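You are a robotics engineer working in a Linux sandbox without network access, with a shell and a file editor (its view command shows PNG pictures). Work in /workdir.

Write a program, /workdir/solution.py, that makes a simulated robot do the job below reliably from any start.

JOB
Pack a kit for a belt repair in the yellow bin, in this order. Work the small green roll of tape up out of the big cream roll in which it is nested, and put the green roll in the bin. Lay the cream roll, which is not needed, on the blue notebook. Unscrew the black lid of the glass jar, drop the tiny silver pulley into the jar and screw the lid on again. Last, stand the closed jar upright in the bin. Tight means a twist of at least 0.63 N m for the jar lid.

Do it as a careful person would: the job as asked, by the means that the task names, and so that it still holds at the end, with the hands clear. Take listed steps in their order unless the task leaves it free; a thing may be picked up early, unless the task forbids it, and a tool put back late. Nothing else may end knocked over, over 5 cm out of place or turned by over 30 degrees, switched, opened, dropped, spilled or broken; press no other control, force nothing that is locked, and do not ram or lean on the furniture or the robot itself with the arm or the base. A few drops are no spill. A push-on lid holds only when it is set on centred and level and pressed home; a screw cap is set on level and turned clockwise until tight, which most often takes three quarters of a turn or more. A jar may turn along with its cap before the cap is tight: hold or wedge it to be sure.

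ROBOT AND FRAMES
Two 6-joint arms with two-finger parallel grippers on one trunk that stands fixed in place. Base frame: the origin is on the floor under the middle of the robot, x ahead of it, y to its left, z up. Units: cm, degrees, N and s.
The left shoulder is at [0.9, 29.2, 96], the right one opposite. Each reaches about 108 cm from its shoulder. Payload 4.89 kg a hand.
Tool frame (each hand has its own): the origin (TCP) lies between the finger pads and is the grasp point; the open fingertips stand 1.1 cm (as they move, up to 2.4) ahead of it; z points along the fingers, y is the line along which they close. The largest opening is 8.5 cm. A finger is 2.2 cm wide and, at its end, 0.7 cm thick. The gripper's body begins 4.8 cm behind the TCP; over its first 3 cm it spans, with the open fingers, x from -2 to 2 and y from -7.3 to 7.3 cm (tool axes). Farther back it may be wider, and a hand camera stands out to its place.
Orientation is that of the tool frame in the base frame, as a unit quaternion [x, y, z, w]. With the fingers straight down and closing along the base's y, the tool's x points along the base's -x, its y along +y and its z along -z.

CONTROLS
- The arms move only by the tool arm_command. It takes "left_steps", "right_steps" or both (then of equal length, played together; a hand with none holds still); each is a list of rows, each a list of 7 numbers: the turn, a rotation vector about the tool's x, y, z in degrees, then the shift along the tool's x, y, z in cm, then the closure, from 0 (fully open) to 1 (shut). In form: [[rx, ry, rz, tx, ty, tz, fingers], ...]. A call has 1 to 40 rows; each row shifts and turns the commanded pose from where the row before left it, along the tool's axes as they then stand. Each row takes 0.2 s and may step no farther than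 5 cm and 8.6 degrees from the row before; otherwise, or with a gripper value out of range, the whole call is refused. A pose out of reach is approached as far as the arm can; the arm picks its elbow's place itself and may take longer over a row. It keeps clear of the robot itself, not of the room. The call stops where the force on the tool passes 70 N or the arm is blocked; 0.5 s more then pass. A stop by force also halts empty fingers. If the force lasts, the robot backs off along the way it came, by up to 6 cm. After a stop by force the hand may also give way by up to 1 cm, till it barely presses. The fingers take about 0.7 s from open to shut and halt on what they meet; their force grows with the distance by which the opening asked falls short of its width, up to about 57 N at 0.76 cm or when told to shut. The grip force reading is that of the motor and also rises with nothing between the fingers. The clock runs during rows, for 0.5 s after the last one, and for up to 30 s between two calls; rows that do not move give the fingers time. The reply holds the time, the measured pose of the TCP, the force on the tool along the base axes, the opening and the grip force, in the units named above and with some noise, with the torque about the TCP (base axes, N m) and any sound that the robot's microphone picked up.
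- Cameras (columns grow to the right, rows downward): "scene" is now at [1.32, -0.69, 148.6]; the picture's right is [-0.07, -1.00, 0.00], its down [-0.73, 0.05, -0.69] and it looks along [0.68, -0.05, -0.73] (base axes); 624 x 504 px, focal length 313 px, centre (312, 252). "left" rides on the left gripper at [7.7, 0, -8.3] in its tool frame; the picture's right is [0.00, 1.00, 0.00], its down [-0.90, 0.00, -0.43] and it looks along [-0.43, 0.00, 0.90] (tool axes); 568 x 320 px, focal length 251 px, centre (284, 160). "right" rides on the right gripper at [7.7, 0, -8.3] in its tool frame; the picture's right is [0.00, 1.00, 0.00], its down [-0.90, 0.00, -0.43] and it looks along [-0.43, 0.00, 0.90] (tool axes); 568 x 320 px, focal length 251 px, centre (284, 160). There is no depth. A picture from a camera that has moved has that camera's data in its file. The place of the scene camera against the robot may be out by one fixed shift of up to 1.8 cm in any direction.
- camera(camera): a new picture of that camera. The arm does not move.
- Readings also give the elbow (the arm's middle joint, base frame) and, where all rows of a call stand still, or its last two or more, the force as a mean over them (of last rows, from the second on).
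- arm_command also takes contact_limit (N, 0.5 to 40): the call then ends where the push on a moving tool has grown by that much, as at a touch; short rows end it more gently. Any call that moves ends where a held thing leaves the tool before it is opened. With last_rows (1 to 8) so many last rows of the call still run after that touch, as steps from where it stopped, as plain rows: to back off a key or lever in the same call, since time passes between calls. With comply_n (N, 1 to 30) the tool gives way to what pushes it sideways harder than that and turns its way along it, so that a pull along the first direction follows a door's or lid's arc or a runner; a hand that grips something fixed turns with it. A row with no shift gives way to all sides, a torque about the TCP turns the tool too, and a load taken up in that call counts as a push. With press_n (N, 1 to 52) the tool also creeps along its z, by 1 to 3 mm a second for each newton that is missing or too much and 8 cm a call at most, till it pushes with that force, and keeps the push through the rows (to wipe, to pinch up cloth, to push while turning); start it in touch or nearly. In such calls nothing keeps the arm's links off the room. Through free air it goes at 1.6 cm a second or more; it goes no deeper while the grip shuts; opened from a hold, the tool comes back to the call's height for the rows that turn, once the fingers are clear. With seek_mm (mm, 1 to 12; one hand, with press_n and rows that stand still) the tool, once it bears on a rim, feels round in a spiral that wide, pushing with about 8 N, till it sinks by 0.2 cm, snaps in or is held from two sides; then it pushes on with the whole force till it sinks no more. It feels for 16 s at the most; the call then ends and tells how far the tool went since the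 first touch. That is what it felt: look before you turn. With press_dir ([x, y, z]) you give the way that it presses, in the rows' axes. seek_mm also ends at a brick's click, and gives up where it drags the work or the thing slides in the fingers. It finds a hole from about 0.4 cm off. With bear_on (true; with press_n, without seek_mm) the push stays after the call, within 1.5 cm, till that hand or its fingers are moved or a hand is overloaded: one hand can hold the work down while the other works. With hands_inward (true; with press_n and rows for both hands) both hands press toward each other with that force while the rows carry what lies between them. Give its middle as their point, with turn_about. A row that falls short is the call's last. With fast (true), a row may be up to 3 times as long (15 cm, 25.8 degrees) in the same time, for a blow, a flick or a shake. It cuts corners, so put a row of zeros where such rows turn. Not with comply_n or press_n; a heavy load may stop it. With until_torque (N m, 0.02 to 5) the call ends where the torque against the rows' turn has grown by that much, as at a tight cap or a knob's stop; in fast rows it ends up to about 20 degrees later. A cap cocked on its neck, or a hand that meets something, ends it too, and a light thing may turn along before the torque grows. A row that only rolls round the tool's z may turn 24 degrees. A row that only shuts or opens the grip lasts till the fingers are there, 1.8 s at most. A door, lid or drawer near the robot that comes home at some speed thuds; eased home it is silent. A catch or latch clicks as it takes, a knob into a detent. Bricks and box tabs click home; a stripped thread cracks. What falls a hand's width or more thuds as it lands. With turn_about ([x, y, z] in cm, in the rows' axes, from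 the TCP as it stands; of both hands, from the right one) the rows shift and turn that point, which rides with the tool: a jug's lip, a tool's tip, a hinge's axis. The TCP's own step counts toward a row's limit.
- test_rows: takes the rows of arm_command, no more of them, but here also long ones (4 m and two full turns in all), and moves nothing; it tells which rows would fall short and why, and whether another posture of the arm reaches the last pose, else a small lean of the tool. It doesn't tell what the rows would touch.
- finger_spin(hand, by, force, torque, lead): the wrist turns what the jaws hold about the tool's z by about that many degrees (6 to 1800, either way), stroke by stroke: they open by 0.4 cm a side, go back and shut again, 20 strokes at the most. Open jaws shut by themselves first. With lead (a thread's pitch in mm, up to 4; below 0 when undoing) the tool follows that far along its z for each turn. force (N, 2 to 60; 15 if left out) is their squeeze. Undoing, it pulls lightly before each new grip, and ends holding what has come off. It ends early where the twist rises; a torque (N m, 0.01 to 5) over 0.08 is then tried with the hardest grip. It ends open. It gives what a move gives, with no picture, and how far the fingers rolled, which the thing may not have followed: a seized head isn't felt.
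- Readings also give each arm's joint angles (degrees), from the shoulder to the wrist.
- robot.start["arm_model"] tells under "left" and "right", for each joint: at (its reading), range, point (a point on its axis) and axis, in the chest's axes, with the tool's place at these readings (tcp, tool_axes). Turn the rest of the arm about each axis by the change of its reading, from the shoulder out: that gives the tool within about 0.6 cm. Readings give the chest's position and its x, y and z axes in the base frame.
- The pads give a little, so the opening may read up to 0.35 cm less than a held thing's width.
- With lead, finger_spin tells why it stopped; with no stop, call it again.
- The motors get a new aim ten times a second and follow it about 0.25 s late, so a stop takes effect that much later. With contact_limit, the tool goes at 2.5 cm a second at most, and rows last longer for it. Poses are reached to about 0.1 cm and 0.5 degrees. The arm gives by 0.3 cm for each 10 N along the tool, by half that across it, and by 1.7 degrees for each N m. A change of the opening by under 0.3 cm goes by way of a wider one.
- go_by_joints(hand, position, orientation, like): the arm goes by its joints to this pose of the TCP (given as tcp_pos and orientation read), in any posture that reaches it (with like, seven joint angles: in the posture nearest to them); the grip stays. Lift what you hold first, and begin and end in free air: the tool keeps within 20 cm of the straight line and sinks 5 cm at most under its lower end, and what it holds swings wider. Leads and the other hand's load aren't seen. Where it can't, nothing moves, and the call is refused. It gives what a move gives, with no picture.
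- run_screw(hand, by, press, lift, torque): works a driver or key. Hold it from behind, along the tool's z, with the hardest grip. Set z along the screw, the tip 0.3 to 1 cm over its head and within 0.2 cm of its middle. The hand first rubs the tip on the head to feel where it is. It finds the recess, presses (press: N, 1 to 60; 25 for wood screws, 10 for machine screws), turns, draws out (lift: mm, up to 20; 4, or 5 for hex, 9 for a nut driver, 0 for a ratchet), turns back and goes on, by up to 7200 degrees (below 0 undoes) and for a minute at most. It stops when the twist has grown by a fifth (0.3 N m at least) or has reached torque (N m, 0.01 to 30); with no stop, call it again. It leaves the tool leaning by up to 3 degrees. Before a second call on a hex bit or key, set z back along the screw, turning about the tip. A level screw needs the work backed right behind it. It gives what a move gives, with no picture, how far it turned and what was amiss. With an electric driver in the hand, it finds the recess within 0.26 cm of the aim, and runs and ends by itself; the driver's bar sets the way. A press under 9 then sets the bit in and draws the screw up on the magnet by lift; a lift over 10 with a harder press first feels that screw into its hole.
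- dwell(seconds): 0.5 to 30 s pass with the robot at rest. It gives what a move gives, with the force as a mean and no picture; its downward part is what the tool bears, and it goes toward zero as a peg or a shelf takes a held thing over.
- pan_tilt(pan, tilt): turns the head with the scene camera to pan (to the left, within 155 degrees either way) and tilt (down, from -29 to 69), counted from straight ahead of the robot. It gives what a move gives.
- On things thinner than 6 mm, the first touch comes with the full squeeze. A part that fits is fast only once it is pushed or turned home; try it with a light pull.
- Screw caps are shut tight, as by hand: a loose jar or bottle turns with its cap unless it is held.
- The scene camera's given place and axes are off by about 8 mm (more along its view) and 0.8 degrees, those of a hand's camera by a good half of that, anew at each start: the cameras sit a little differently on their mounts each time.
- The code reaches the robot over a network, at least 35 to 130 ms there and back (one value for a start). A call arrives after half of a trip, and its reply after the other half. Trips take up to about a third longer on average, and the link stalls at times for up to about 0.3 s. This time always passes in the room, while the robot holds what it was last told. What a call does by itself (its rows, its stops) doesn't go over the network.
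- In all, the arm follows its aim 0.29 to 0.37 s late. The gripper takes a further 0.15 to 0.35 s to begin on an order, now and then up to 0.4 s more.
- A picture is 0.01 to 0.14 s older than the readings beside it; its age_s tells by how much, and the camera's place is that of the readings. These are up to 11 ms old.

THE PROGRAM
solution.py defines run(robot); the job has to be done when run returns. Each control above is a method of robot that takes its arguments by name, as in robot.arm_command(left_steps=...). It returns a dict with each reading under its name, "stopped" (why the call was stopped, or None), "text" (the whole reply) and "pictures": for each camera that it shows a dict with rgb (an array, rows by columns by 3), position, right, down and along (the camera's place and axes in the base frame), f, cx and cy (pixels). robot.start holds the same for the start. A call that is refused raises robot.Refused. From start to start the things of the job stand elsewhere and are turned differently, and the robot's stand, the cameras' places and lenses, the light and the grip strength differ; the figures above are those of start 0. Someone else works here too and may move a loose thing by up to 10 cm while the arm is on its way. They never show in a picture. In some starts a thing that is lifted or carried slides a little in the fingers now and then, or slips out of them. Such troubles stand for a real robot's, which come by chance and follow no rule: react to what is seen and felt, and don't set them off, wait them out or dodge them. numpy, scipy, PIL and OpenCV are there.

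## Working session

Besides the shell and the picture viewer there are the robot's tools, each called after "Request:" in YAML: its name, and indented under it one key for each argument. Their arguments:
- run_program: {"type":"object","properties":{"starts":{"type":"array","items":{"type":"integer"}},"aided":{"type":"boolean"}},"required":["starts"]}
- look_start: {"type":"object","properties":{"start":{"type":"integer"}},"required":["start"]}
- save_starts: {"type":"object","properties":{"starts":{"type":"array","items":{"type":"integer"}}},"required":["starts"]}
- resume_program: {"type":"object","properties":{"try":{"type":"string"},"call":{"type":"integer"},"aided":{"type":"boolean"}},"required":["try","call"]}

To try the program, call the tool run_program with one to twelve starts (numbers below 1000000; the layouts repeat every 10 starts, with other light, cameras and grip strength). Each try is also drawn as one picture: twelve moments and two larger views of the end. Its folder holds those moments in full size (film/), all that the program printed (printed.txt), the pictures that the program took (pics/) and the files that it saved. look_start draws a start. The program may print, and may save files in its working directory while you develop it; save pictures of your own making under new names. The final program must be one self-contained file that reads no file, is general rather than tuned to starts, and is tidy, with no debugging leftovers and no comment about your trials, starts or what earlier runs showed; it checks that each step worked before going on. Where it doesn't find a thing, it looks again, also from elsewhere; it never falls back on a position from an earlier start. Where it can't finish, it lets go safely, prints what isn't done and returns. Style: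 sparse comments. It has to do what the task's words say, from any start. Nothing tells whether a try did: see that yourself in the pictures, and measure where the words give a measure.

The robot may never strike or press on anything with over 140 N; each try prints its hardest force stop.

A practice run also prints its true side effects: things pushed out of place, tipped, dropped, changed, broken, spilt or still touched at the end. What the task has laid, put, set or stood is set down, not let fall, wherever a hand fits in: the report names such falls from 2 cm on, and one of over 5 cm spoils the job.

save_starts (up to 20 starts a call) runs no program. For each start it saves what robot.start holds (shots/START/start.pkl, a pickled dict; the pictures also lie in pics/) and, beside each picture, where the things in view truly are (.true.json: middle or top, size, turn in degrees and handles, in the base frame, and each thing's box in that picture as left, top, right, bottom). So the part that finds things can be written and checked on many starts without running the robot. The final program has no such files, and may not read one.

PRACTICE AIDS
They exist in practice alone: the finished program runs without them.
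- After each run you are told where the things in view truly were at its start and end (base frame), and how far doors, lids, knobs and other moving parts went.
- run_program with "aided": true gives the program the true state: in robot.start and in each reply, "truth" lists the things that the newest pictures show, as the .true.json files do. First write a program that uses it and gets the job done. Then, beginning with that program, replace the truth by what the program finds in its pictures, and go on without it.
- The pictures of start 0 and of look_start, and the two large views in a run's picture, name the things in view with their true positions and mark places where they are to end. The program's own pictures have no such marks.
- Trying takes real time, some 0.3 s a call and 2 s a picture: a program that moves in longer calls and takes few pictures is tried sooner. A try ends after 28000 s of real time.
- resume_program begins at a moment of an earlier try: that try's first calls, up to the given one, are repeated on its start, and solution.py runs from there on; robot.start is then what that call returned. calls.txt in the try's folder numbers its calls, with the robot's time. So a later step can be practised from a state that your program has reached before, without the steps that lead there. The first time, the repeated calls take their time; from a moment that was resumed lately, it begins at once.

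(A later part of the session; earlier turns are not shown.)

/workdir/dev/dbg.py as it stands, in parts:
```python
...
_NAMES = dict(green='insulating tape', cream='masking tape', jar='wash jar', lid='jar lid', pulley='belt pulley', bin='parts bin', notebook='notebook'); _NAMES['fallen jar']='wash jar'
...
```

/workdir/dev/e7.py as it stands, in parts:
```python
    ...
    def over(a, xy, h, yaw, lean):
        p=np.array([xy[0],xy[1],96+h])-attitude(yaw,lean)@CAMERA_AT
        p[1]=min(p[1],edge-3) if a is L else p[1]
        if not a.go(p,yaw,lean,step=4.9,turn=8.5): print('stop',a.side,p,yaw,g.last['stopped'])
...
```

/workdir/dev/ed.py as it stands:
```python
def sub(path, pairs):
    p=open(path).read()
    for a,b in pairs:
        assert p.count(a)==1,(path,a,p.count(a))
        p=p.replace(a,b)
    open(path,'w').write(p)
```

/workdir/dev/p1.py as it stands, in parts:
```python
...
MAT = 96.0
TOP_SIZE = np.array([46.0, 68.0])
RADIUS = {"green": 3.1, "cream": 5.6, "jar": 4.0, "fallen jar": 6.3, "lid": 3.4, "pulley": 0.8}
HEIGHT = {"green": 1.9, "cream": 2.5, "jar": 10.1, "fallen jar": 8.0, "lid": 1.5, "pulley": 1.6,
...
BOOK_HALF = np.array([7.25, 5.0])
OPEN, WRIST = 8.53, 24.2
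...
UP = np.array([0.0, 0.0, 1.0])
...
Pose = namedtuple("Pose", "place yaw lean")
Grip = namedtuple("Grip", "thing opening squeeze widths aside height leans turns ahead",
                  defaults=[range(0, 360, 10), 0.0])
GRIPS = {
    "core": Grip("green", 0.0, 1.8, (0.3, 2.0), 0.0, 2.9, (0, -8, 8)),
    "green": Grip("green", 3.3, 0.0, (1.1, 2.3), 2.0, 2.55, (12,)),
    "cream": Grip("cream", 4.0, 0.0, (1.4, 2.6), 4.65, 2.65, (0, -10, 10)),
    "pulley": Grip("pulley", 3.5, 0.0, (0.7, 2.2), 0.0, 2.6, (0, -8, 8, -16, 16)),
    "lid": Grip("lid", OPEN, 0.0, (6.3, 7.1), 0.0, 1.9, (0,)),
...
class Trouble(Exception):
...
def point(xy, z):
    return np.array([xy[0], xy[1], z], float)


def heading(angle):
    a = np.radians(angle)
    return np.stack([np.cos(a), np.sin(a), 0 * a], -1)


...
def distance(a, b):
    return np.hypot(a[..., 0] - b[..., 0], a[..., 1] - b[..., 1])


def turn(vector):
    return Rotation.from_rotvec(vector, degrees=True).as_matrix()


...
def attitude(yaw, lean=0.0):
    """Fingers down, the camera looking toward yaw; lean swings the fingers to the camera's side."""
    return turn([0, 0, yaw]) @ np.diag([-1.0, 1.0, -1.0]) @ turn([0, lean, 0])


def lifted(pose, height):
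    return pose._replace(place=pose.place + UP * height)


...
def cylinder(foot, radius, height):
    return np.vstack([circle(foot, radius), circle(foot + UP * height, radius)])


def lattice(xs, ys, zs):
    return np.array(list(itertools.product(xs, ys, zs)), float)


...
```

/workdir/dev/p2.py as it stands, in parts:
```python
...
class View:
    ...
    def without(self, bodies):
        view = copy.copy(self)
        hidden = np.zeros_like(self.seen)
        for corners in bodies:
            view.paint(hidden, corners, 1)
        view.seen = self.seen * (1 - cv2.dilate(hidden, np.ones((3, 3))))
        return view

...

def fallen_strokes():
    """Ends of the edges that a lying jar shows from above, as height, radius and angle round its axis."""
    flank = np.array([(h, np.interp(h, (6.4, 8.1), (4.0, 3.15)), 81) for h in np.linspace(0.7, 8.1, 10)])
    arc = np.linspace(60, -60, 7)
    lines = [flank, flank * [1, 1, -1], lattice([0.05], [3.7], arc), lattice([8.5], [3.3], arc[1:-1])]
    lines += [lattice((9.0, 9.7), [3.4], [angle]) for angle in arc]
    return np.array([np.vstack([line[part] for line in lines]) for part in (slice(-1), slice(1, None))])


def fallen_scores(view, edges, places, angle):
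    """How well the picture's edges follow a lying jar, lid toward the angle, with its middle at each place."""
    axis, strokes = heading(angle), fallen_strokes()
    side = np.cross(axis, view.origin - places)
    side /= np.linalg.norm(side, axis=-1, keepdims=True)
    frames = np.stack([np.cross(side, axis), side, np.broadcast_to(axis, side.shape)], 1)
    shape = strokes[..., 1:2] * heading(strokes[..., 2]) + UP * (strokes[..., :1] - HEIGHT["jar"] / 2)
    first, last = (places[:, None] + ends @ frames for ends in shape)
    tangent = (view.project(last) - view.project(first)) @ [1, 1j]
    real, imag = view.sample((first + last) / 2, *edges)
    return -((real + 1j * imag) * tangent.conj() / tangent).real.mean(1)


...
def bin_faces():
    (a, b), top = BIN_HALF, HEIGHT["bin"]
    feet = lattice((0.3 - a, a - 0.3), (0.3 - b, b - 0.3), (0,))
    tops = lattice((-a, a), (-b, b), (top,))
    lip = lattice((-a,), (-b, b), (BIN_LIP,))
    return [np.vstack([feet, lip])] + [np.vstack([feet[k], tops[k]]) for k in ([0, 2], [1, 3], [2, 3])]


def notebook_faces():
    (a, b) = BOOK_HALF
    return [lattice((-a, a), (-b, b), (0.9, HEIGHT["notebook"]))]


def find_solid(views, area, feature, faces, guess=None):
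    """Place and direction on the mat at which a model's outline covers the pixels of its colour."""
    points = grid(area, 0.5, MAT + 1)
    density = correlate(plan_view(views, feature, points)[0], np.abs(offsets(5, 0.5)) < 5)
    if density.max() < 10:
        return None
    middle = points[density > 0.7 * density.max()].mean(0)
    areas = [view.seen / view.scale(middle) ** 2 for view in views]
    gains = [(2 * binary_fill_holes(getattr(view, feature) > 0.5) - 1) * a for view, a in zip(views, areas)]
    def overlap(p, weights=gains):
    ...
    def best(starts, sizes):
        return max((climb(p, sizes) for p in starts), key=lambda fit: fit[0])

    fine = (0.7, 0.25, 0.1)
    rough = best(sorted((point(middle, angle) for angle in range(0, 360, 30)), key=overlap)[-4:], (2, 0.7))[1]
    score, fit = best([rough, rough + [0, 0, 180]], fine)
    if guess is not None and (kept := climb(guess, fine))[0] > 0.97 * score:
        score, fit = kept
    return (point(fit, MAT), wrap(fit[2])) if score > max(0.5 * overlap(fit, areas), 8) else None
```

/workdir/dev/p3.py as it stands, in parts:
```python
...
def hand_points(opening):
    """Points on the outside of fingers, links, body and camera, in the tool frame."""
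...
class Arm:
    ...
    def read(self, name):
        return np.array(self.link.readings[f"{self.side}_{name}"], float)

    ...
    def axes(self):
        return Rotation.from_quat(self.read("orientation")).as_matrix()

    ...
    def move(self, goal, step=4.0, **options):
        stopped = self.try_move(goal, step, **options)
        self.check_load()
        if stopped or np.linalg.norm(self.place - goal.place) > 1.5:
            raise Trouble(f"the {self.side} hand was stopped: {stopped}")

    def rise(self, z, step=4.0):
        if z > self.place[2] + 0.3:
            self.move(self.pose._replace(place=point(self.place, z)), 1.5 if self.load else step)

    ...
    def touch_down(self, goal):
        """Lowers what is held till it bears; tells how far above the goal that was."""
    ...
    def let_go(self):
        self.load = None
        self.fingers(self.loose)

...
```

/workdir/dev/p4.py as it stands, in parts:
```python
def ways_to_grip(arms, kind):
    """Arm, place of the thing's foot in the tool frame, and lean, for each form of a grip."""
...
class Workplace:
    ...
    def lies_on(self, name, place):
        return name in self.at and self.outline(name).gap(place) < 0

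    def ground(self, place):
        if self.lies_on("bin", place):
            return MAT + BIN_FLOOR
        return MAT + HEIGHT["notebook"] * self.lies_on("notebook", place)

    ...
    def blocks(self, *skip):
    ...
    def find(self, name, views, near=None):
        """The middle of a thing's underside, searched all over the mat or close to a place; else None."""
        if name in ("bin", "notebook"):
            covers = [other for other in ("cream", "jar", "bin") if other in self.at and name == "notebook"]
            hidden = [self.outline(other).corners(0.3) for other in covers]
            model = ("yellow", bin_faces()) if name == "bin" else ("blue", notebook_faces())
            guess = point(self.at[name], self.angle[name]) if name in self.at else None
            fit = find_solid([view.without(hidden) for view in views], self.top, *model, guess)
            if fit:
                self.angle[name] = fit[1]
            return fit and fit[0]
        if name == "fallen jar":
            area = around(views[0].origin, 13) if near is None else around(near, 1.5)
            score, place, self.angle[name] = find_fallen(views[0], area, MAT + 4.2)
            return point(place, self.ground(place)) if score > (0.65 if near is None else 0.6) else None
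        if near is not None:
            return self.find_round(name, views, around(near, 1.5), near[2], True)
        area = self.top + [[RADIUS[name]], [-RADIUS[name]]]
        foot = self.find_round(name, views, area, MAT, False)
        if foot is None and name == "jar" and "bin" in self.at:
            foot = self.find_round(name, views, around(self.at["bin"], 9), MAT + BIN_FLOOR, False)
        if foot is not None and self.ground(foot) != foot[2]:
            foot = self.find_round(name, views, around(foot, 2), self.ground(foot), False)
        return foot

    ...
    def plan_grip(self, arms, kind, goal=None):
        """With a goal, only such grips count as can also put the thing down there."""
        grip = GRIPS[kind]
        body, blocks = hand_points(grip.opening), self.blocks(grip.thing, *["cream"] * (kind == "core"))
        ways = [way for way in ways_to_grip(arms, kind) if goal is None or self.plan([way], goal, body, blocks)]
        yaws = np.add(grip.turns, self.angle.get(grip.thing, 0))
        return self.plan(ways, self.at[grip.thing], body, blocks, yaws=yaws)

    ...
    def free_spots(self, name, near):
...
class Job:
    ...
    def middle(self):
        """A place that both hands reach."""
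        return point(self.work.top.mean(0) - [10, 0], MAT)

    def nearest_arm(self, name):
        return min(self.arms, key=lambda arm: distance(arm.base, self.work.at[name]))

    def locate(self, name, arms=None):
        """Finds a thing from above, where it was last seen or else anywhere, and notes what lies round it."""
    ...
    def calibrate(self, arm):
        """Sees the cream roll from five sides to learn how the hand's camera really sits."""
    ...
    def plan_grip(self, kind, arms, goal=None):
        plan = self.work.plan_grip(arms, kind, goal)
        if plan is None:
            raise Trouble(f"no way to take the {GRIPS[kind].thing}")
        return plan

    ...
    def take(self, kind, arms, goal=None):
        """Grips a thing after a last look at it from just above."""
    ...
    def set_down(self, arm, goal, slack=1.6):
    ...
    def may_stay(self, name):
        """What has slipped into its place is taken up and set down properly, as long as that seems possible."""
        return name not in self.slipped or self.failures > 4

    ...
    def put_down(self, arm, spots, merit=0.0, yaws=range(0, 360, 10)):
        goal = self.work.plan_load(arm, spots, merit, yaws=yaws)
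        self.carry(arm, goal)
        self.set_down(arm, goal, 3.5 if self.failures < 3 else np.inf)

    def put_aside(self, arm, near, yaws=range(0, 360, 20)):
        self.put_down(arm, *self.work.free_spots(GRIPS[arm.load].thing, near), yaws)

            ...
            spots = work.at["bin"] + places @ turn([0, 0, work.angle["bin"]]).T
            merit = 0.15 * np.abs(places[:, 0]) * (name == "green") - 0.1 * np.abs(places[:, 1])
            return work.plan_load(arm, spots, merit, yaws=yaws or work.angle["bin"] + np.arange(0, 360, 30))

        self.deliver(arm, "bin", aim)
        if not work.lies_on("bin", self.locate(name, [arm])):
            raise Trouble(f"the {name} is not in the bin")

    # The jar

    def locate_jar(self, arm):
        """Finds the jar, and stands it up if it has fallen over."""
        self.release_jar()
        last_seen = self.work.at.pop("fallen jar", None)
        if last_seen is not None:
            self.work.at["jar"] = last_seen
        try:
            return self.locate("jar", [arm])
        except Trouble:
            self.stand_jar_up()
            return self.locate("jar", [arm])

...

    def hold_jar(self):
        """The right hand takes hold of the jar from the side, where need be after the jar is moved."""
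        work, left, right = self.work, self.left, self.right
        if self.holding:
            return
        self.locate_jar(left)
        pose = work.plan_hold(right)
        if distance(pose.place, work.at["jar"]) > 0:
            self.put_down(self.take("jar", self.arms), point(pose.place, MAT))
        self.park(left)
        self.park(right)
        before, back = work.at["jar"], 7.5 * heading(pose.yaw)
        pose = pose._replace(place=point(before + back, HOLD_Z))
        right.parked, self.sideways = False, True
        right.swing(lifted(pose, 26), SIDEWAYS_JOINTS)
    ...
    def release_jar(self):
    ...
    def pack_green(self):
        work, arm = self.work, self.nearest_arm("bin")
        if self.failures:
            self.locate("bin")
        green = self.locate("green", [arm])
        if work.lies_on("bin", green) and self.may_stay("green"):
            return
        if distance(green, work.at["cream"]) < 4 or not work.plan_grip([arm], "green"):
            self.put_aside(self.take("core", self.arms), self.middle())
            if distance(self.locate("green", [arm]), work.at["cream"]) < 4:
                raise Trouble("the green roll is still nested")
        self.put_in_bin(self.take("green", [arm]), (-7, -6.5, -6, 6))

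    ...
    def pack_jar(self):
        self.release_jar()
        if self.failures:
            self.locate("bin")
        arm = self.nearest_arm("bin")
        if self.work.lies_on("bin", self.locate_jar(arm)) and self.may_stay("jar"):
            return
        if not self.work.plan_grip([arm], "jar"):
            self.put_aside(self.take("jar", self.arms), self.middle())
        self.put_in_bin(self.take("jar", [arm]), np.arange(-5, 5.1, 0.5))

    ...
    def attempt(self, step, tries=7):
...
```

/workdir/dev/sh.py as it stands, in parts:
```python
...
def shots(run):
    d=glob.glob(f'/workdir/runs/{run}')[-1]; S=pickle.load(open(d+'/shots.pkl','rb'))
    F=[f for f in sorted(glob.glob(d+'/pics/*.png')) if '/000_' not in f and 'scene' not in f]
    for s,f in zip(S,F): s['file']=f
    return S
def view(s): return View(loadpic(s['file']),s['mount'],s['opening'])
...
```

View /workdir/v/m.png

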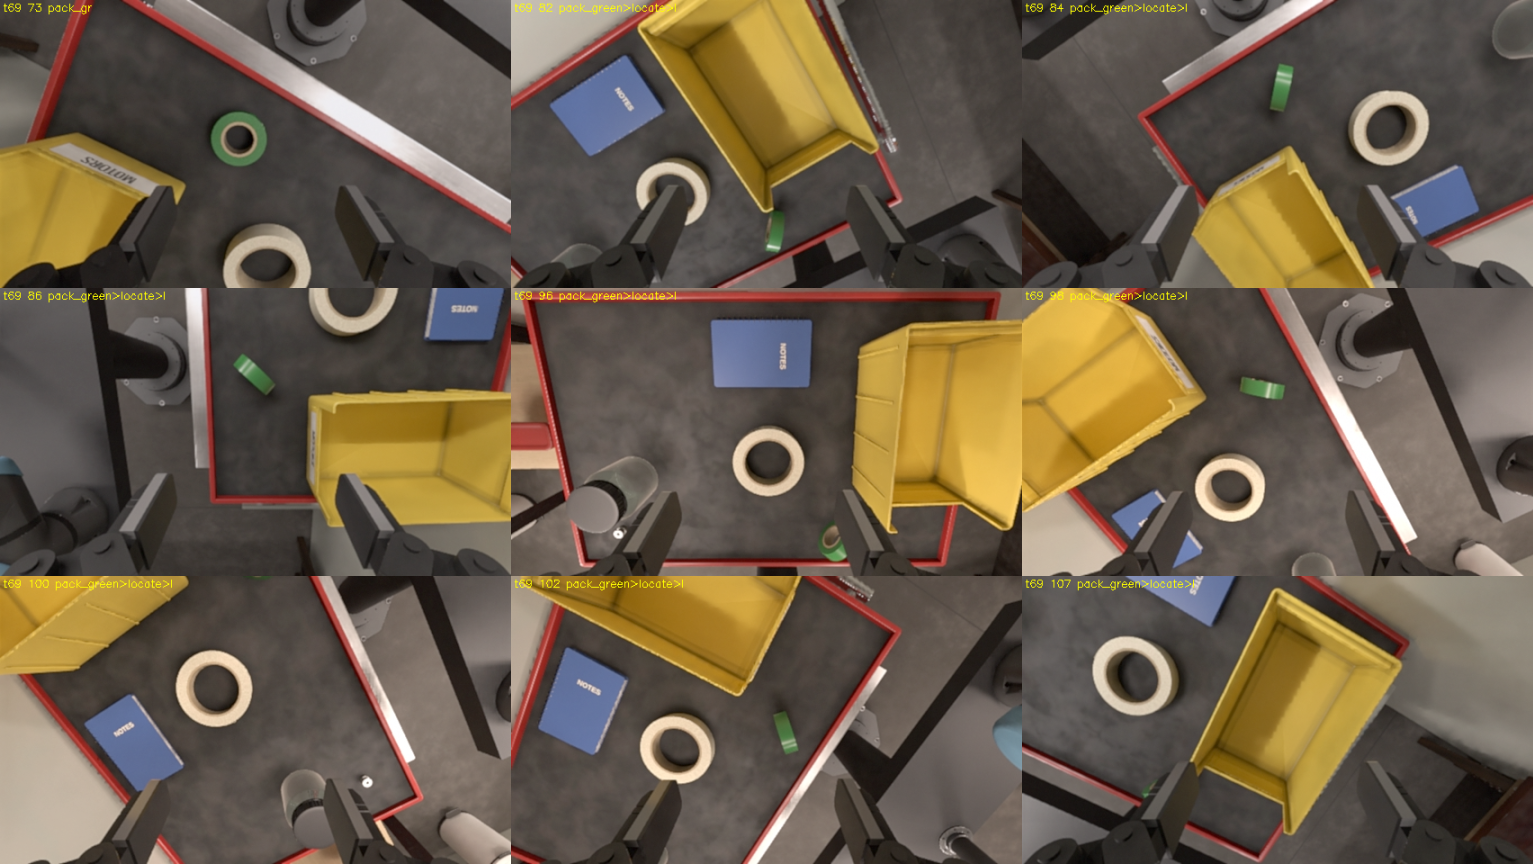

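```bash
cd /workdir/dev; cp p1.py p1.bak; cp p2.py p2.bak; cp p4.py p4.bak; cat > /tmp/e.py <<'E'
from ed import sub
import re
for f in ('p1.py','p2.py','p4.py','dbg.py','x2.py'):
    s=open(f).read().replace('fallen jar','tipped jar').replace('find_fallen','find_tipped_jar').replace('fallen_strokes','tipped_strokes').replace('fallen_scores','tipped_scores'); open(f,'w').write(s)
sub('dbg.py',[("_NAMES['tipped jar']='wash jar'","_NAMES['tipped jar']='wash jar'; _NAMES['tipped green']='insulating tape'")])
sub('p1.py',[('''RADIUS = {"green": 3.1, "cream": 5.6, "jar": 4.0, "tipped jar": 6.3, "lid": 3.4, "pulley": 0.8}
HEIGHT = {"green": 1.9, "cream": 2.5, "jar": 10.1, "tipped jar": 8.0, "lid": 1.5, "pulley": 1.6,
          "bin": 12.5, "notebook": 1.2}
''','''RADIUS = {"green": 3.1, "cream": 5.6, "jar": 4.0, "lid": 3.4, "pulley": 0.8, "tipped green": 3.2, "tipped jar": 6.3}
HEIGHT = {"green": 1.9, "cream": 2.5, "jar": 10.1, "lid": 1.5, "pulley": 1.6, "tipped green": 6.2, "tipped jar": 8.0,
          "bin": 12.5, "notebook": 1.2}
'''),
('''    "flank": Grip("tipped jar", OPEN, 0.0, (7.5, 8.3), 0.0, 4.1, (0,), (0, 180)),
    "slant": Grip("tipped jar", OPEN, 0.0, (6.3, 7.5), 0.0, 3.9, (45,), (0,), 3.8),
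''','''    "tipped jar": Grip("tipped jar", OPEN, 0.0, (7.5, 8.3), 0.0, 4.1, (0,), (0, 180)),
    "slanted jar": Grip("tipped jar", OPEN, 0.0, (6.3, 7.5), 0.0, 3.9, (45,), (0,), 3.8),
    "tipped green": Grip("tipped green", 4.0, 0.0, (1.3, 2.3), 0.0, 6.0, (0,), (90, 270)),
    "slanted green": Grip("tipped green", OPEN, 0.0, (5.5, 6.5), 0.0, 2.9, (45,), (0, 180), 0.25),
    "girth": Grip("green", OPEN, 0.0, (5.5, 6.5), 0.0, 2.2, (0,)),
''')])
sub('p2.py',[('''def notebook_faces():
    (a, b) = BOOK_HALF
    return [lattice((-a, a), (-b, b), (0.9, HEIGHT["notebook"]))]
''','''def notebook_faces():
    (a, b) = BOOK_HALF
    return [lattice((-a, a), (-b, b), (0.9, HEIGHT["notebook"]))]


def tipped_green_faces():
    radius, width = RADIUS["green"], HEIGHT["green"]
    return [cylinder(-UP * width / 2, radius, width) @ turn([0, 90, 0]) + UP * radius]


SOLIDS = {"bin": ("yellow", bin_faces(), 0.5, 8), "notebook": ("blue", notebook_faces(), 0.5, 8),
          "tipped green": ("green", tipped_green_faces(), 0.3, 3)}
'''),
('def find_solid(views, area, feature, faces, guess=None):','def find_solid(views, area, feature, faces, share, least, guess=None):'),
('max(0.5 * overlap(fit, areas), 8)','max(share * overlap(fit, areas), least)')])
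E
PYTHONPATH=. python3 /tmp/e.py; cat > t50.py <<'E'
exec(open('sh.py').read().split('if __name__')[0])
import time
S=shots('024_start69')
for s in S:
    if 82<=s['n']<=140:
        v=view(s); t=time.time(); r=find_solid([v],s['top'],'green',tipped_green_faces(),0,0)
        ok=[find_solid([v],s['top'],'green',tipped_green_faces(),sh,3) is not None for sh in (.3,.5,.7)]
        print(s['n'],v.origin,r and (r[0][:2]-[51.1,-7.4], round((r[1])%180,1)),ok,'%.1fs'%((time.time()-t)/4))
E
python3 t50.py
```

```text
82 [ 71.7  -17.37 132.26] (array([-0.28, -0.44]), np.float64(55.5)) [True, True, False] 0.2s
84 [ 50.8   -8.08 132.09] (array([-0.07, -0.08]), np.float64(46.5)) [True, True, True] 0.1s
86 [ 51.02  -7.87 132.14] (array([-0.16, -0.04]), np.float64(50.0)) [True, True, True] 0.1s
91 [ 57.27  22.87 132.3 ] None [False, False, False] 0.0s
93 [ 76.49  21.74 132.16] None [False, False, False] 0.0s
96 [ 77.48   4.29 132.28] (array([-0.41, -1.45]), np.float64(81.2)) [False, False, False] 0.1s
98 [ 48.57  -7.39 132.43] (array([-0.01,  0.04]), np.float64(49.2)) [True, True, True] 0.1s
100 [ 57.53   4.33 132.31] None [False, False, False] 0.0s
102 [ 58.36 -14.34 132.26] (array([0.04, 0.03]), np.float64(47.2)) [True, True, True] 0.1s
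107 [ 76.69 -13.21 132.09] None [False, False, False] 0.0s
111 [ 71.51 -17.58 132.16] (array([-0.39, -0.36]), np.float64(56.8)) [True, True, False] 0.1s
113 [ 49.45  -7.11 132.05] (array([-0.11, -0.09]), np.float64(47.8)) [True, True, True] 0.1s
115 [ 49.52  -6.87 132.28] (array([-0.14, -0.04]), np.float64(48.8)) [True, True, True] 0.1s
120 [ 57.28  23.06 132.2 ] None [False, False, False] 0.0s
122 [ 76.48  21.74 132.15] None [False, False, False] 0.0s
125 [ 77.54   4.41 132.19] (array([-0.49, -1.24]), np.float64(80.0)) [False, False, False] 0.1s
127 [ 57.28   4.32 132.23] None [False, False, False] 0.0s
129 [ 58.41 -14.3  132.4 ] (array([-0.02, -0.05]), np.float64(48.8)) [True, True, True] 0.1s
134 [ 76.43 -13.23 132.06] None [False, False, False] 0.0s
138 [ 71.75 -17.5  132.16] (array([-0.3 , -0.41]), np.float64(60.5)) [True, True, False] 0.1s
140 [ 49.46  -6.98 131.98] (array([-0.1 , -0.09]), np.float64(47.8)) [True, True, True] 0.1s
```

```bash
cd /workdir/dev; cat > /tmp/e.py <<'E'
from ed import sub
sub('p2.py',[('tipped_green_faces(), 0.3, 3)','tipped_green_faces(), 0.4, 4)')])
s=open('p4.py').read()
a=s.index('    # The jar\n'); b=s.index('    def hold_jar(self):')
s=s[:a]+'''    # Things that have tipped over

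    def locate_level(self, name, arm):
        """Finds the jar or the green roll, and sets it level again if it has tipped over."""
        last_seen = self.work.at.pop(f"tipped {name}", None)
        if last_seen is not None:
            self.work.at[name] = last_seen
        try:
            return self.locate(name, [arm])
        except Trouble:
            self.set_level(name)
            return self.locate(name, [arm])

    def set_level(self, name):
        """Takes the thing with a slanted hand, and slants the hand the other way."""
        work, tipped = self.work, f"tipped {name}"
        work.at[tipped] = work.at.pop(name)
        self.locate(tipped)
        if not work.plan_grip(self.arms, f"slanted {name}"):
            self.make_room_for_slant(name)
        arm = self.take(f"slanted {name}", self.arms)
        base = arm.foot + UP * RADIUS[name] - heading(arm.pose.yaw) * HEIGHT[name] / 2
        arm.load = "cap" if name == "jar" else "girth"
        arm.foot_at, arm.held_lean = arm.axes.T @ (base - arm.place), -arm.held_lean
        self.put_aside(arm, arm.place, arm.pose.yaw + np.arange(-60, 61, 20))

    def make_room_for_slant(self, name):
        work, tipped = self.work, f"tipped {name}"
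        spots, merit = work.free_spots(tipped, self.middle())
        plan = work.plan(ways_to_grip(self.arms, f"slanted {name}"), spots, hand_points(OPEN), work.blocks(tipped),
                         merit, (60, 90, 120, 240, 270, 300))
        if plan is None:
            raise Trouble(f"no room to set the {name} level")
        _, pose, offset = plan
        arm = self.take(tipped, self.arms)
        spot = pose.place + attitude(pose.yaw, pose.lean) @ offset
        self.put_down(arm, spot, yaws=[pose.yaw + arm.pose.yaw - work.angle[tipped]])
        self.locate(tipped)

    # The jar

'''+s[b:]
open('p4.py','w').write(s)
sub('p4.py',[('''        self.locate_jar(left)
''','''        self.release_jar()
        self.locate_level("jar", left)
'''),
('self.locate_jar(arm))','self.locate_level("jar", arm))'),
('''        if name in ("bin", "notebook"):
            covers''','''        if name in SOLIDS:
            covers'''),
('''            model = ("yellow", bin_faces()) if name == "bin" else ("blue", notebook_faces())
            guess = point(self.at[name], self.angle[name]) if name in self.at else None
            fit = find_solid([view.without(hidden) for view in views], self.top, *model, guess)
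            if fit:
                self.angle[name] = fit[1]
            return fit and fit[0]
''','''            guess = point(self.at[name], self.angle.get(name, 0)) if name in self.at else None
            fit = find_solid([view.without(hidden) for view in views], self.top, *SOLIDS[name], guess)
            if fit is None or (near is not None and distance(fit[0], near) > 1.5):
                return None
            self.angle[name] = fit[1]
            return point(fit[0], self.ground(fit[0])) if name == "tipped green" else fit[0]
'''),
('''        green = self.locate("green", [arm])
        if work.lies_on("bin", green) and self.may_stay("green"):
''','''        if "tipped green" in work.at and self.failures > 4 and work.lies_on("bin", self.locate("tipped green")):
            return
        green = self.locate_level("green", arm)
        if work.lies_on("bin", green) and self.may_stay("green"):
''')])
E
PYTHONPATH=. python3 /tmp/e.py; cat x2.py; grep -n "slipped" p4.py
```

```text
def run(robot):
    job = Job(robot)
    for step in (job.survey, lambda: job.calibrate(job.right), lambda: job.calibrate(job.left), job.take_stock):
        job.attempt(step)
    work = job.work
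    rng = np.random.default_rng(int(abs(job.left.upright_joints.sum()) * 100))

    def tip():
        job.locate("jar")
        arm = job.take("cap", job.arms)
        spots, merit = work.free_spots("tipped jar", point(work.top.mean(0) + rng.uniform(-15, 15, 2) * [0.4, 1] - [6, 0], MAT))
        lean = rng.choice([-52, 52])
        for _ in range(30):
            plan = work.plan([(arm, arm.foot_at, lean)], spots + UP * 5.5, hand_points(OPEN), work.blocks(), merit, [rng.uniform(-70, 70)])
            if plan: break
        goal = plan[1]
        arm.rise(121); arm.move(Pose(point(goal.place, 121), goal.yaw, 0), 2); arm.move(lifted(goal, 8), 2)
        arm.try_move(lifted(goal, -5), 1, contact_limit=4)
        work.at["jar"] = point(arm.place, MAT)
        arm.let_go(); arm.move(lifted(arm.pose, 14)); arm.move(arm.pose._replace(lean=0))

    def lay_in_bin():
        work.at["tipped jar"] = work.at.pop("jar", None) if "jar" in work.at else work.at["tipped jar"]
        job.locate("tipped jar"); arm = job.nearest_arm("bin")
        if not work.plan_grip([arm], "flank"):
            job.put_aside(job.take("flank", job.arms), job.middle()); job.locate("tipped jar")
        job.take("flank", [arm])
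        yaw = work.angle["bin"] + 90 + rng.uniform(-25, 25)
        yaw = min((yaw - 360, yaw - 180, yaw, yaw + 180), key=abs)
        side = np.sign(heading(work.angle["tipped jar"]) @ heading(arm.pose.yaw))
        goal = Pose(point(work.at["bin"], 100.5), yaw, 0)
        arm.rise(116, 2.5); arm.move(lifted(goal, 15.5), 2.5); job.set_down(arm, goal, 9)
        work.at["jar"] = work.at.pop("tipped jar")

    print("tip", job.attempt(tip, 2))
    if rng.random() < 0.5:
        print("lay in bin", job.attempt(lay_in_bin, 3))
    print("pack", job.attempt(job.pack_jar, 4))
    job.attempt(job.stand_clear)
180:        self.work, self.views, self.failures, self.slipped = None, [], 0, set()
387:        self.slipped.discard(name)
391:        """What has slipped into its place is taken up and set down properly, as long as that seems possible."""
392:        return name not in self.slipped or self.failures > 4
669:                    self.slipped.add(GRIPS[arm.load].thing)
```

```bash
cd /workdir/dev; cat > x3.py <<'E'


GRIPS["fx"] = Grip("green", OPEN, 0.0, (5.5, 6.5), 0.0, 1.65, (45,), range(0, 360, 10), -0.6)


def run(robot):
    job = Job(robot)
    for step in (job.survey, lambda: job.calibrate(job.right), lambda: job.calibrate(job.left), job.take_stock):
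        job.attempt(step)
    work = job.work
    rng = np.random.default_rng(int(abs(job.left.upright_joints.sum()) * 100))

    def tip():
        job.locate("green")
        job.put_aside(job.take("core", job.arms), job.middle()); job.locate("green")
        arm = job.take("fx", job.arms)
        centre = arm.axes.T @ (arm.foot + UP * 0.95 - arm.place)
        spots, merit = work.free_spots("tipped green", point(work.top.mean(0) + rng.uniform(-15, 15, 2) * [0.4, 1] - [6, 0], MAT))
        for _ in range(30):
            plan = work.plan([(arm, centre, -45)], spots + UP * 3.1, hand_points(OPEN), work.blocks(), merit, [rng.uniform(-120, 120)])
            if plan: break
        goal = plan[1]
        arm.rise(119); arm.move(Pose(point(goal.place, 119), goal.yaw, 0), 2); arm.move(lifted(goal, 8), 2)
        arm.touch_down(goal)
        work.at["green"] = point(arm.place, MAT)
        arm.let_go(); arm.move(lifted(arm.pose, 14)); arm.move(arm.pose._replace(lean=0))

    def lay_in_bin():
        work.at["tipped green"] = work.at.pop("green", None) if "green" in work.at else work.at["tipped green"]
        job.locate("tipped green"); arm = job.nearest_arm("bin")
        if not work.plan_grip([arm], "tipped green"):
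            job.put_aside(job.take("tipped green", job.arms), job.middle()); job.locate("tipped green")
        job.take("tipped green", [arm])
        yaw = work.angle["bin"] + 90 + rng.uniform(-25, 25)
        yaw = min((yaw - 360, yaw - 180, yaw, yaw + 180), key=abs)
        goal = Pose(point(work.at["bin"], 102.4), yaw, 0)
        arm.rise(117, 2.5); arm.move(lifted(goal, 14.6), 2.5); job.set_down(arm, goal, 9)
        work.at["green"] = work.at.pop("tipped green"); job.slipped.add("green")

    print("tip", job.attempt(tip, 2))
    if rng.random() < 0.5:
        print("lay in bin", job.attempt(lay_in_bin, 3))
    print("pack", job.attempt(job.pack_green))
    job.attempt(job.stand_clear)
E
cat p1.py p2.py p3.py p4.py dbg.py x3.py > ../solution.py; cd ..; python3 -c "import ast;ast.parse(open('solution.py').read())"
```

```text
(no output)
```

Request:
run_program:
  starts: [0,1,3,4,6,9]
  aided: true

```text
start 0: the program ran to its end; ended at 473 s after 188 calls; force stops 0; side effects: none; picture: runs/025_start0/film.png
truly, at the start (base frame, cm): insulating tape middle [53.8, 8.0, 96.9], turned 180.0 degrees; parts bin middle [53.6, -18.5, 102.2], turned -128.0 degrees; masking tape middle [45.0, 5.0, 97.2], turned 180.0 degrees; notebook middle [72.2, 12.7, 96.6], turned -105.0 degrees; wash jar middle [44.8, 22.1, 100.9], turned -156.0 degrees; belt pulley middle [50.6, 13.0, 96.8], turned 81.0 degrees; motor bin top [53.6, -18.5, 96.4], turned -128.0 degrees; jar lid middle [44.8, 22.1, 105.4], turned -156.0 degrees
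truly, at the end (base frame, cm): insulating tape middle [48.2, -13.8, 97.3], turned 94.0 degrees; parts bin middle [53.7, -18.3, 102.2], turned -128.0 degrees; masking tape middle [45.0, 5.0, 97.2], turned 180.0 degrees; notebook middle [72.2, 12.7, 96.6], turned -105.0 degrees; wash jar middle [44.8, 22.1, 100.9], turned -156.0 degrees; belt pulley middle [50.6, 13.0, 96.8], turned 81.0 degrees; motor bin top [53.7, -18.3, 96.4], turned -128.0 degrees; jar lid middle [44.8, 22.1, 105.4], turned -156.0 degrees
truly, parts that move: top tool chest drawer slides from 0 (shut) to 375 (open) mm: 0 at the start, 0 to 0 on the way, 0 at the end; second tool chest drawer slides from 0 (shut) to 375 (open) mm: 0 at the start, 0 to 0 on the way, 0 at the end; third tool chest drawer slides from 0 (shut) to 375 (open) mm: 0 at the start, 0 to 0 on the way, 0 at the end; fourth tool chest drawer slides from 0 (shut) to 375 (open) mm: 0 at the start, 0 to 0 on the way, 0 at the end
Trouble: the green left the fingers
tip True
Trouble: something is under the green
Trouble: the green left the fingers
pack True

start 1: the program ran to its end; ended at 402 s after 146 calls; force stops 0; side effects: none; picture: runs/025_start1/film.png
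truly, at the start (base frame, cm): insulating tape middle [52.0, 1.3, 96.9], turned 180.0 degrees; parts bin middle [60.8, -23.1, 102.2], turned -170.0 degrees; masking tape middle [52.0, 1.3, 97.2], turned 180.0 degrees; notebook middle [69.9, 4.9, 96.6], turned -28.0 degrees; wash jar middle [46.2, 15.3, 100.9], turned -47.0 degrees; belt pulley middle [69.2, 20.4, 96.8], turned -27.0 degrees; jar lid middle [46.2, 15.3, 105.4], turned -47.0 degrees
truly, at the end (base frame, cm): insulating tape middle [59.5, -16.2, 97.3], turned 8.0 degrees; parts bin middle [60.8, -23.1, 102.2], turned -170.0 degrees; masking tape middle [52.0, 1.3, 97.2], turned 180.0 degrees; notebook middle [69.9, 4.9, 96.6], turned -28.0 degrees; wash jar middle [46.2, 15.3, 100.9], turned -47.0 degrees; belt pulley middle [69.2, 20.4, 96.8], turned -27.0 degrees; motor bin top [60.8, -23.1, 96.4], turned -170.0 degrees; jar lid middle [46.2, 15.3, 105.4], turned -47.0 degrees
truly, parts that move: top tool chest drawer slides from 0 (shut) to 375 (open) mm: 0 at the start, 0 to 0 on the way, 0 at the end; second tool chest drawer slides from 0 (shut) to 375 (open) mm: 0 at the start, 0 to 0 on the way, 0 at the end; third tool chest drawer slides from 0 (shut) to 375 (open) mm: 0 at the start, 0 to 0 on the way, 0 at the end; fourth tool chest drawer slides from 0 (shut) to 375 (open) mm: 0 at the start, 0 to 0 on the way, 0 at the end
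tip True
Trouble: the green left the fingers
pack True

start 3: the program ran to its end; ended at 630 s after 239 calls; force stops 0; side effects: none; picture: runs/025_start3/film.png
truly, at the start (base frame, cm): insulating tape middle [57.0, 14.1, 96.9], turned 180.0 degrees; parts bin middle [67.9, -12.6, 102.2], turned 115.0 degrees; masking tape middle [57.0, 14.1, 97.2], turned 180.0 degrees; notebook middle [80.0, 27.1, 96.6], turned -53.0 degrees; wash jar middle [49.7, 34.2, 100.9], turned 164.0 degrees; belt pulley middle [67.7, 15.7, 96.8], turned 109.0 degrees; motor bin top [67.9, -12.6, 96.4], turned 115.0 degrees; jar lid middle [49.7, 34.2, 105.4], turned 164.0 degrees
truly, at the end (base frame, cm): insulating tape middle [74.3, -9.7, 97.3], turned -80.0 degrees; parts bin middle [67.9, -12.6, 102.2], turned 115.0 degrees; masking tape middle [57.0, 14.1, 97.2], turned 180.0 degrees; notebook middle [80.0, 27.1, 96.6], turned -53.0 degrees; wash jar middle [49.7, 34.2, 100.9], turned 164.0 degrees; belt pulley middle [67.7, 15.7, 96.8], turned 109.0 degrees; jar lid middle [49.7, 34.2, 105.4], turned 164.0 degrees
truly, parts that move: top tool chest drawer slides from 0 (shut) to 375 (open) mm: 0 at the start, 0 to 0 on the way, 0 at the end; second tool chest drawer slides from 0 (shut) to 375 (open) mm: 0 at the start, 0 to 0 on the way, 0 at the end; third tool chest drawer slides from 0 (shut) to 375 (open) mm: 0 at the start, 0 to 0 on the way, 0 at the end; fourth tool chest drawer slides from 0 (shut) to 375 (open) mm: 0 at the start, 0 to 0 on the way, 0 at the end
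Trouble: the green left the fingers
tip True
lay in bin True
Trouble: the green left the fingers
pack True

start 4: the program ran to its end; ended at 383 s after 144 calls; force stops 0; side effects: none; picture: runs/025_start4/film.png
truly, at the start (base frame, cm): insulating tape middle [52.0, 13.5, 96.9], turned 180.0 degrees; parts bin middle [66.4, -9.8, 102.2], turned -142.0 degrees; masking tape middle [52.0, 13.5, 97.2], turned 180.0 degrees; notebook middle [74.8, 20.5, 96.6], turned 86.0 degrees; wash jar middle [52.4, 33.1, 100.9], turned 14.0 degrees; belt pulley middle [60.9, 15.1, 96.8], turned 166.0 degrees; motor bin top [66.4, -9.8, 96.4], turned -142.0 degrees; jar lid middle [52.4, 33.1, 105.4], turned 14.0 degrees
truly, at the end (base frame, cm): insulating tape middle [62.0, -4.3, 97.3], turned -59.0 degrees; parts bin middle [66.4, -9.8, 102.2], turned -142.0 degrees; masking tape middle [52.0, 13.5, 97.2], turned 180.0 degrees; notebook middle [74.8, 20.5, 96.6], turned 86.0 degrees; wash jar middle [52.4, 33.1, 100.9], turned 14.0 degrees; belt pulley middle [60.9, 15.1, 96.8], turned 166.0 degrees; motor bin top [66.4, -9.8, 96.4], turned -142.0 degrees; jar lid middle [52.4, 33.1, 105.4], turned 14.0 degrees
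truly, parts that move: top tool chest drawer slides from 0 (shut) to 375 (open) mm: 0 at the start, 0 to 0 on the way, 0 at the end; second tool chest drawer slides from 0 (shut) to 375 (open) mm: 0 at the start, 0 to 0 on the way, 0 at the end; third tool chest drawer slides from 0 (shut) to 375 (open) mm: 0 at the start, 0 to 0 on the way, 0 at the end; fourth tool chest drawer slides from 0 (shut) to 375 (open) mm: 0 at the start, 0 to 0 on the way, 0 at the end
tip True
Trouble: the right hand was stopped: stopped in row 9 (right hand): the force on the tool changed by as much as was asked; the commanded pose now lies on the row's line, as far along as the tool got
pack True

start 6: the program ran to its end; ended at 304 s after 113 calls; force stops 0; side effects: none; picture: runs/025_start6/film.png
truly, at the start (base frame, cm): insulating tape middle [58.7, 13.3, 96.9], turned -180.0 degrees; parts bin middle [67.4, -10.5, 102.2], turned 72.0 degrees; masking tape middle [50.0, 10.3, 97.2], turned -180.0 degrees; notebook middle [71.1, 14.7, 96.6], turned 173.0 degrees; wash jar middle [57.4, 28.3, 100.9], turned 32.0 degrees; belt pulley middle [46.9, 24.9, 96.8], turned -145.0 degrees; motor bin top [67.4, -10.5, 96.4], turned 72.0 degrees; jar lid middle [57.4, 28.3, 105.4], turned 32.0 degrees
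truly, at the end (base frame, cm): insulating tape middle [83.5, 5.8, 96.9], turned 126.0 degrees; parts bin middle [67.4, -10.5, 102.2], turned 72.0 degrees; masking tape middle [56.2, 8.7, 97.2], turned 180.0 degrees; notebook middle [71.1, 14.7, 96.6], turned 173.0 degrees; wash jar middle [57.2, 28.3, 100.9], turned 32.0 degrees; belt pulley middle [46.9, 24.9, 96.8], turned -145.0 degrees; motor bin top [67.4, -10.5, 96.4], turned 72.0 degrees; jar lid middle [57.2, 28.3, 105.4], turned 32.0 degrees
truly, parts that move: top tool chest drawer slides from 0 (shut) to 375 (open) mm: 0 at the start, 0 to 0 on the way, 0 at the end; second tool chest drawer slides from 0 (shut) to 375 (open) mm: 0 at the start, 0 to 0 on the way, 0 at the end; third tool chest drawer slides from 0 (shut) to 375 (open) mm: 0 at the start, 0 to 0 on the way, 0 at the end; fourth tool chest drawer slides from 0 (shut) to 375 (open) mm: 0 at the start, 0 to 0 on the way, 0 at the end
Trouble: the left hand was stopped: None
Trouble: no way to take the green
tip False
Trouble: no way to take the green
Trouble: no way to take the green
Trouble: no way to take the green
Trouble: no way to take the green
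Trouble: no way to take the green
Trouble: no way to take the green
Trouble: no way to take the green
pack False

start 9: the program ran to its end; ended at 715 s after 245 calls; force stops 0; side effects: none; picture: runs/025_start9/film.png
truly, at the start (base frame, cm): insulating tape middle [65.3, 4.0, 96.9], turned -180.0 degrees; parts bin middle [71.3, -17.4, 102.2], turned -88.0 degrees; masking tape middle [64.6, 4.0, 97.2], turned 180.0 degrees; notebook middle [81.5, 5.0, 96.6], turned 180.0 degrees; wash jar middle [61.1, 26.9, 100.9], turned -134.0 degrees; belt pulley middle [51.0, 30.5, 96.8], turned -135.0 degrees; motor bin top [71.3, -17.4, 96.4], turned -88.0 degrees; jar lid middle [61.1, 26.9, 105.4], turned -134.0 degrees
truly, at the end (base frame, cm): insulating tape middle [62.5, 18.1, 99.0], turned -137.0 degrees; parts bin middle [71.3, -17.4, 102.2], turned -88.0 degrees; masking tape middle [64.6, 4.0, 97.2], turned 180.0 degrees; notebook middle [81.5, 5.0, 96.6], turned 180.0 degrees; wash jar middle [61.1, 26.9, 100.9], turned -134.0 degrees; belt pulley middle [51.0, 30.5, 96.8], turned -135.0 degrees; motor bin top [71.3, -17.4, 96.4], turned -88.0 degrees; jar lid middle [61.1, 26.9, 105.4], turned -134.0 degrees
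truly, parts that move: top tool chest drawer slides from 0 (shut) to 375 (open) mm: 0 at the start, 0 to 0 on the way, 0 at the end; second tool chest drawer slides from 0 (shut) to 375 (open) mm: 0 at the start, 0 to 0 on the way, 0 at the end; third tool chest drawer slides from 0 (shut) to 375 (open) mm: 0 at the start, 0 to 0 on the way, 0 at the end; fourth tool chest drawer slides from 0 (shut) to 375 (open) mm: 0 at the start, 0 to 0 on the way, 0 at the end
Trouble: the right hand was stopped: stopped in row 9 (right hand): the force on the tool changed by as much as was asked; the commanded pose now lies on the row's line, as far along as the tool got
tip True
Trouble: the right hand was stopped: stopped in row 11 (right hand): the force on the tool changed by as much as was asked; the commanded pose now lies on the row's line, as far along as the tool got
Trouble: the right hand was stopped: stopped in row 12 (right hand): the force on the tool changed by as much as was asked; the commanded pose now lies on the row's line, as far along as the tool got
Trouble: the right hand was stopped: stopped in row 11 (right hand): the force on the tool changed by as much as was asked; the commanded pose now lies on the row's line, as far along as the tool got
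Trouble: the right hand was stopped: stopped in row 12 (right hand): the force on the tool changed by as much as was asked; the commanded pose now lies on the row's line, as far along as the tool got
Trouble: the right hand was stopped: stopped in row 11 (right hand): the force on the tool changed by as much as was asked; the commanded pose now lies on the row's line, as far along as the tool got
Trouble: the right hand was stopped: stopped in row 11 (right hand): the force on the tool changed by as much as was asked; the commanded pose now lies on the row's line, as far along as the tool got
Trouble: the right hand was stopped: stopped in row 11 (right hand): the force on the tool changed by as much as was asked; the commanded pose now lies on the row's line, as far along as the tool got
pack False
```

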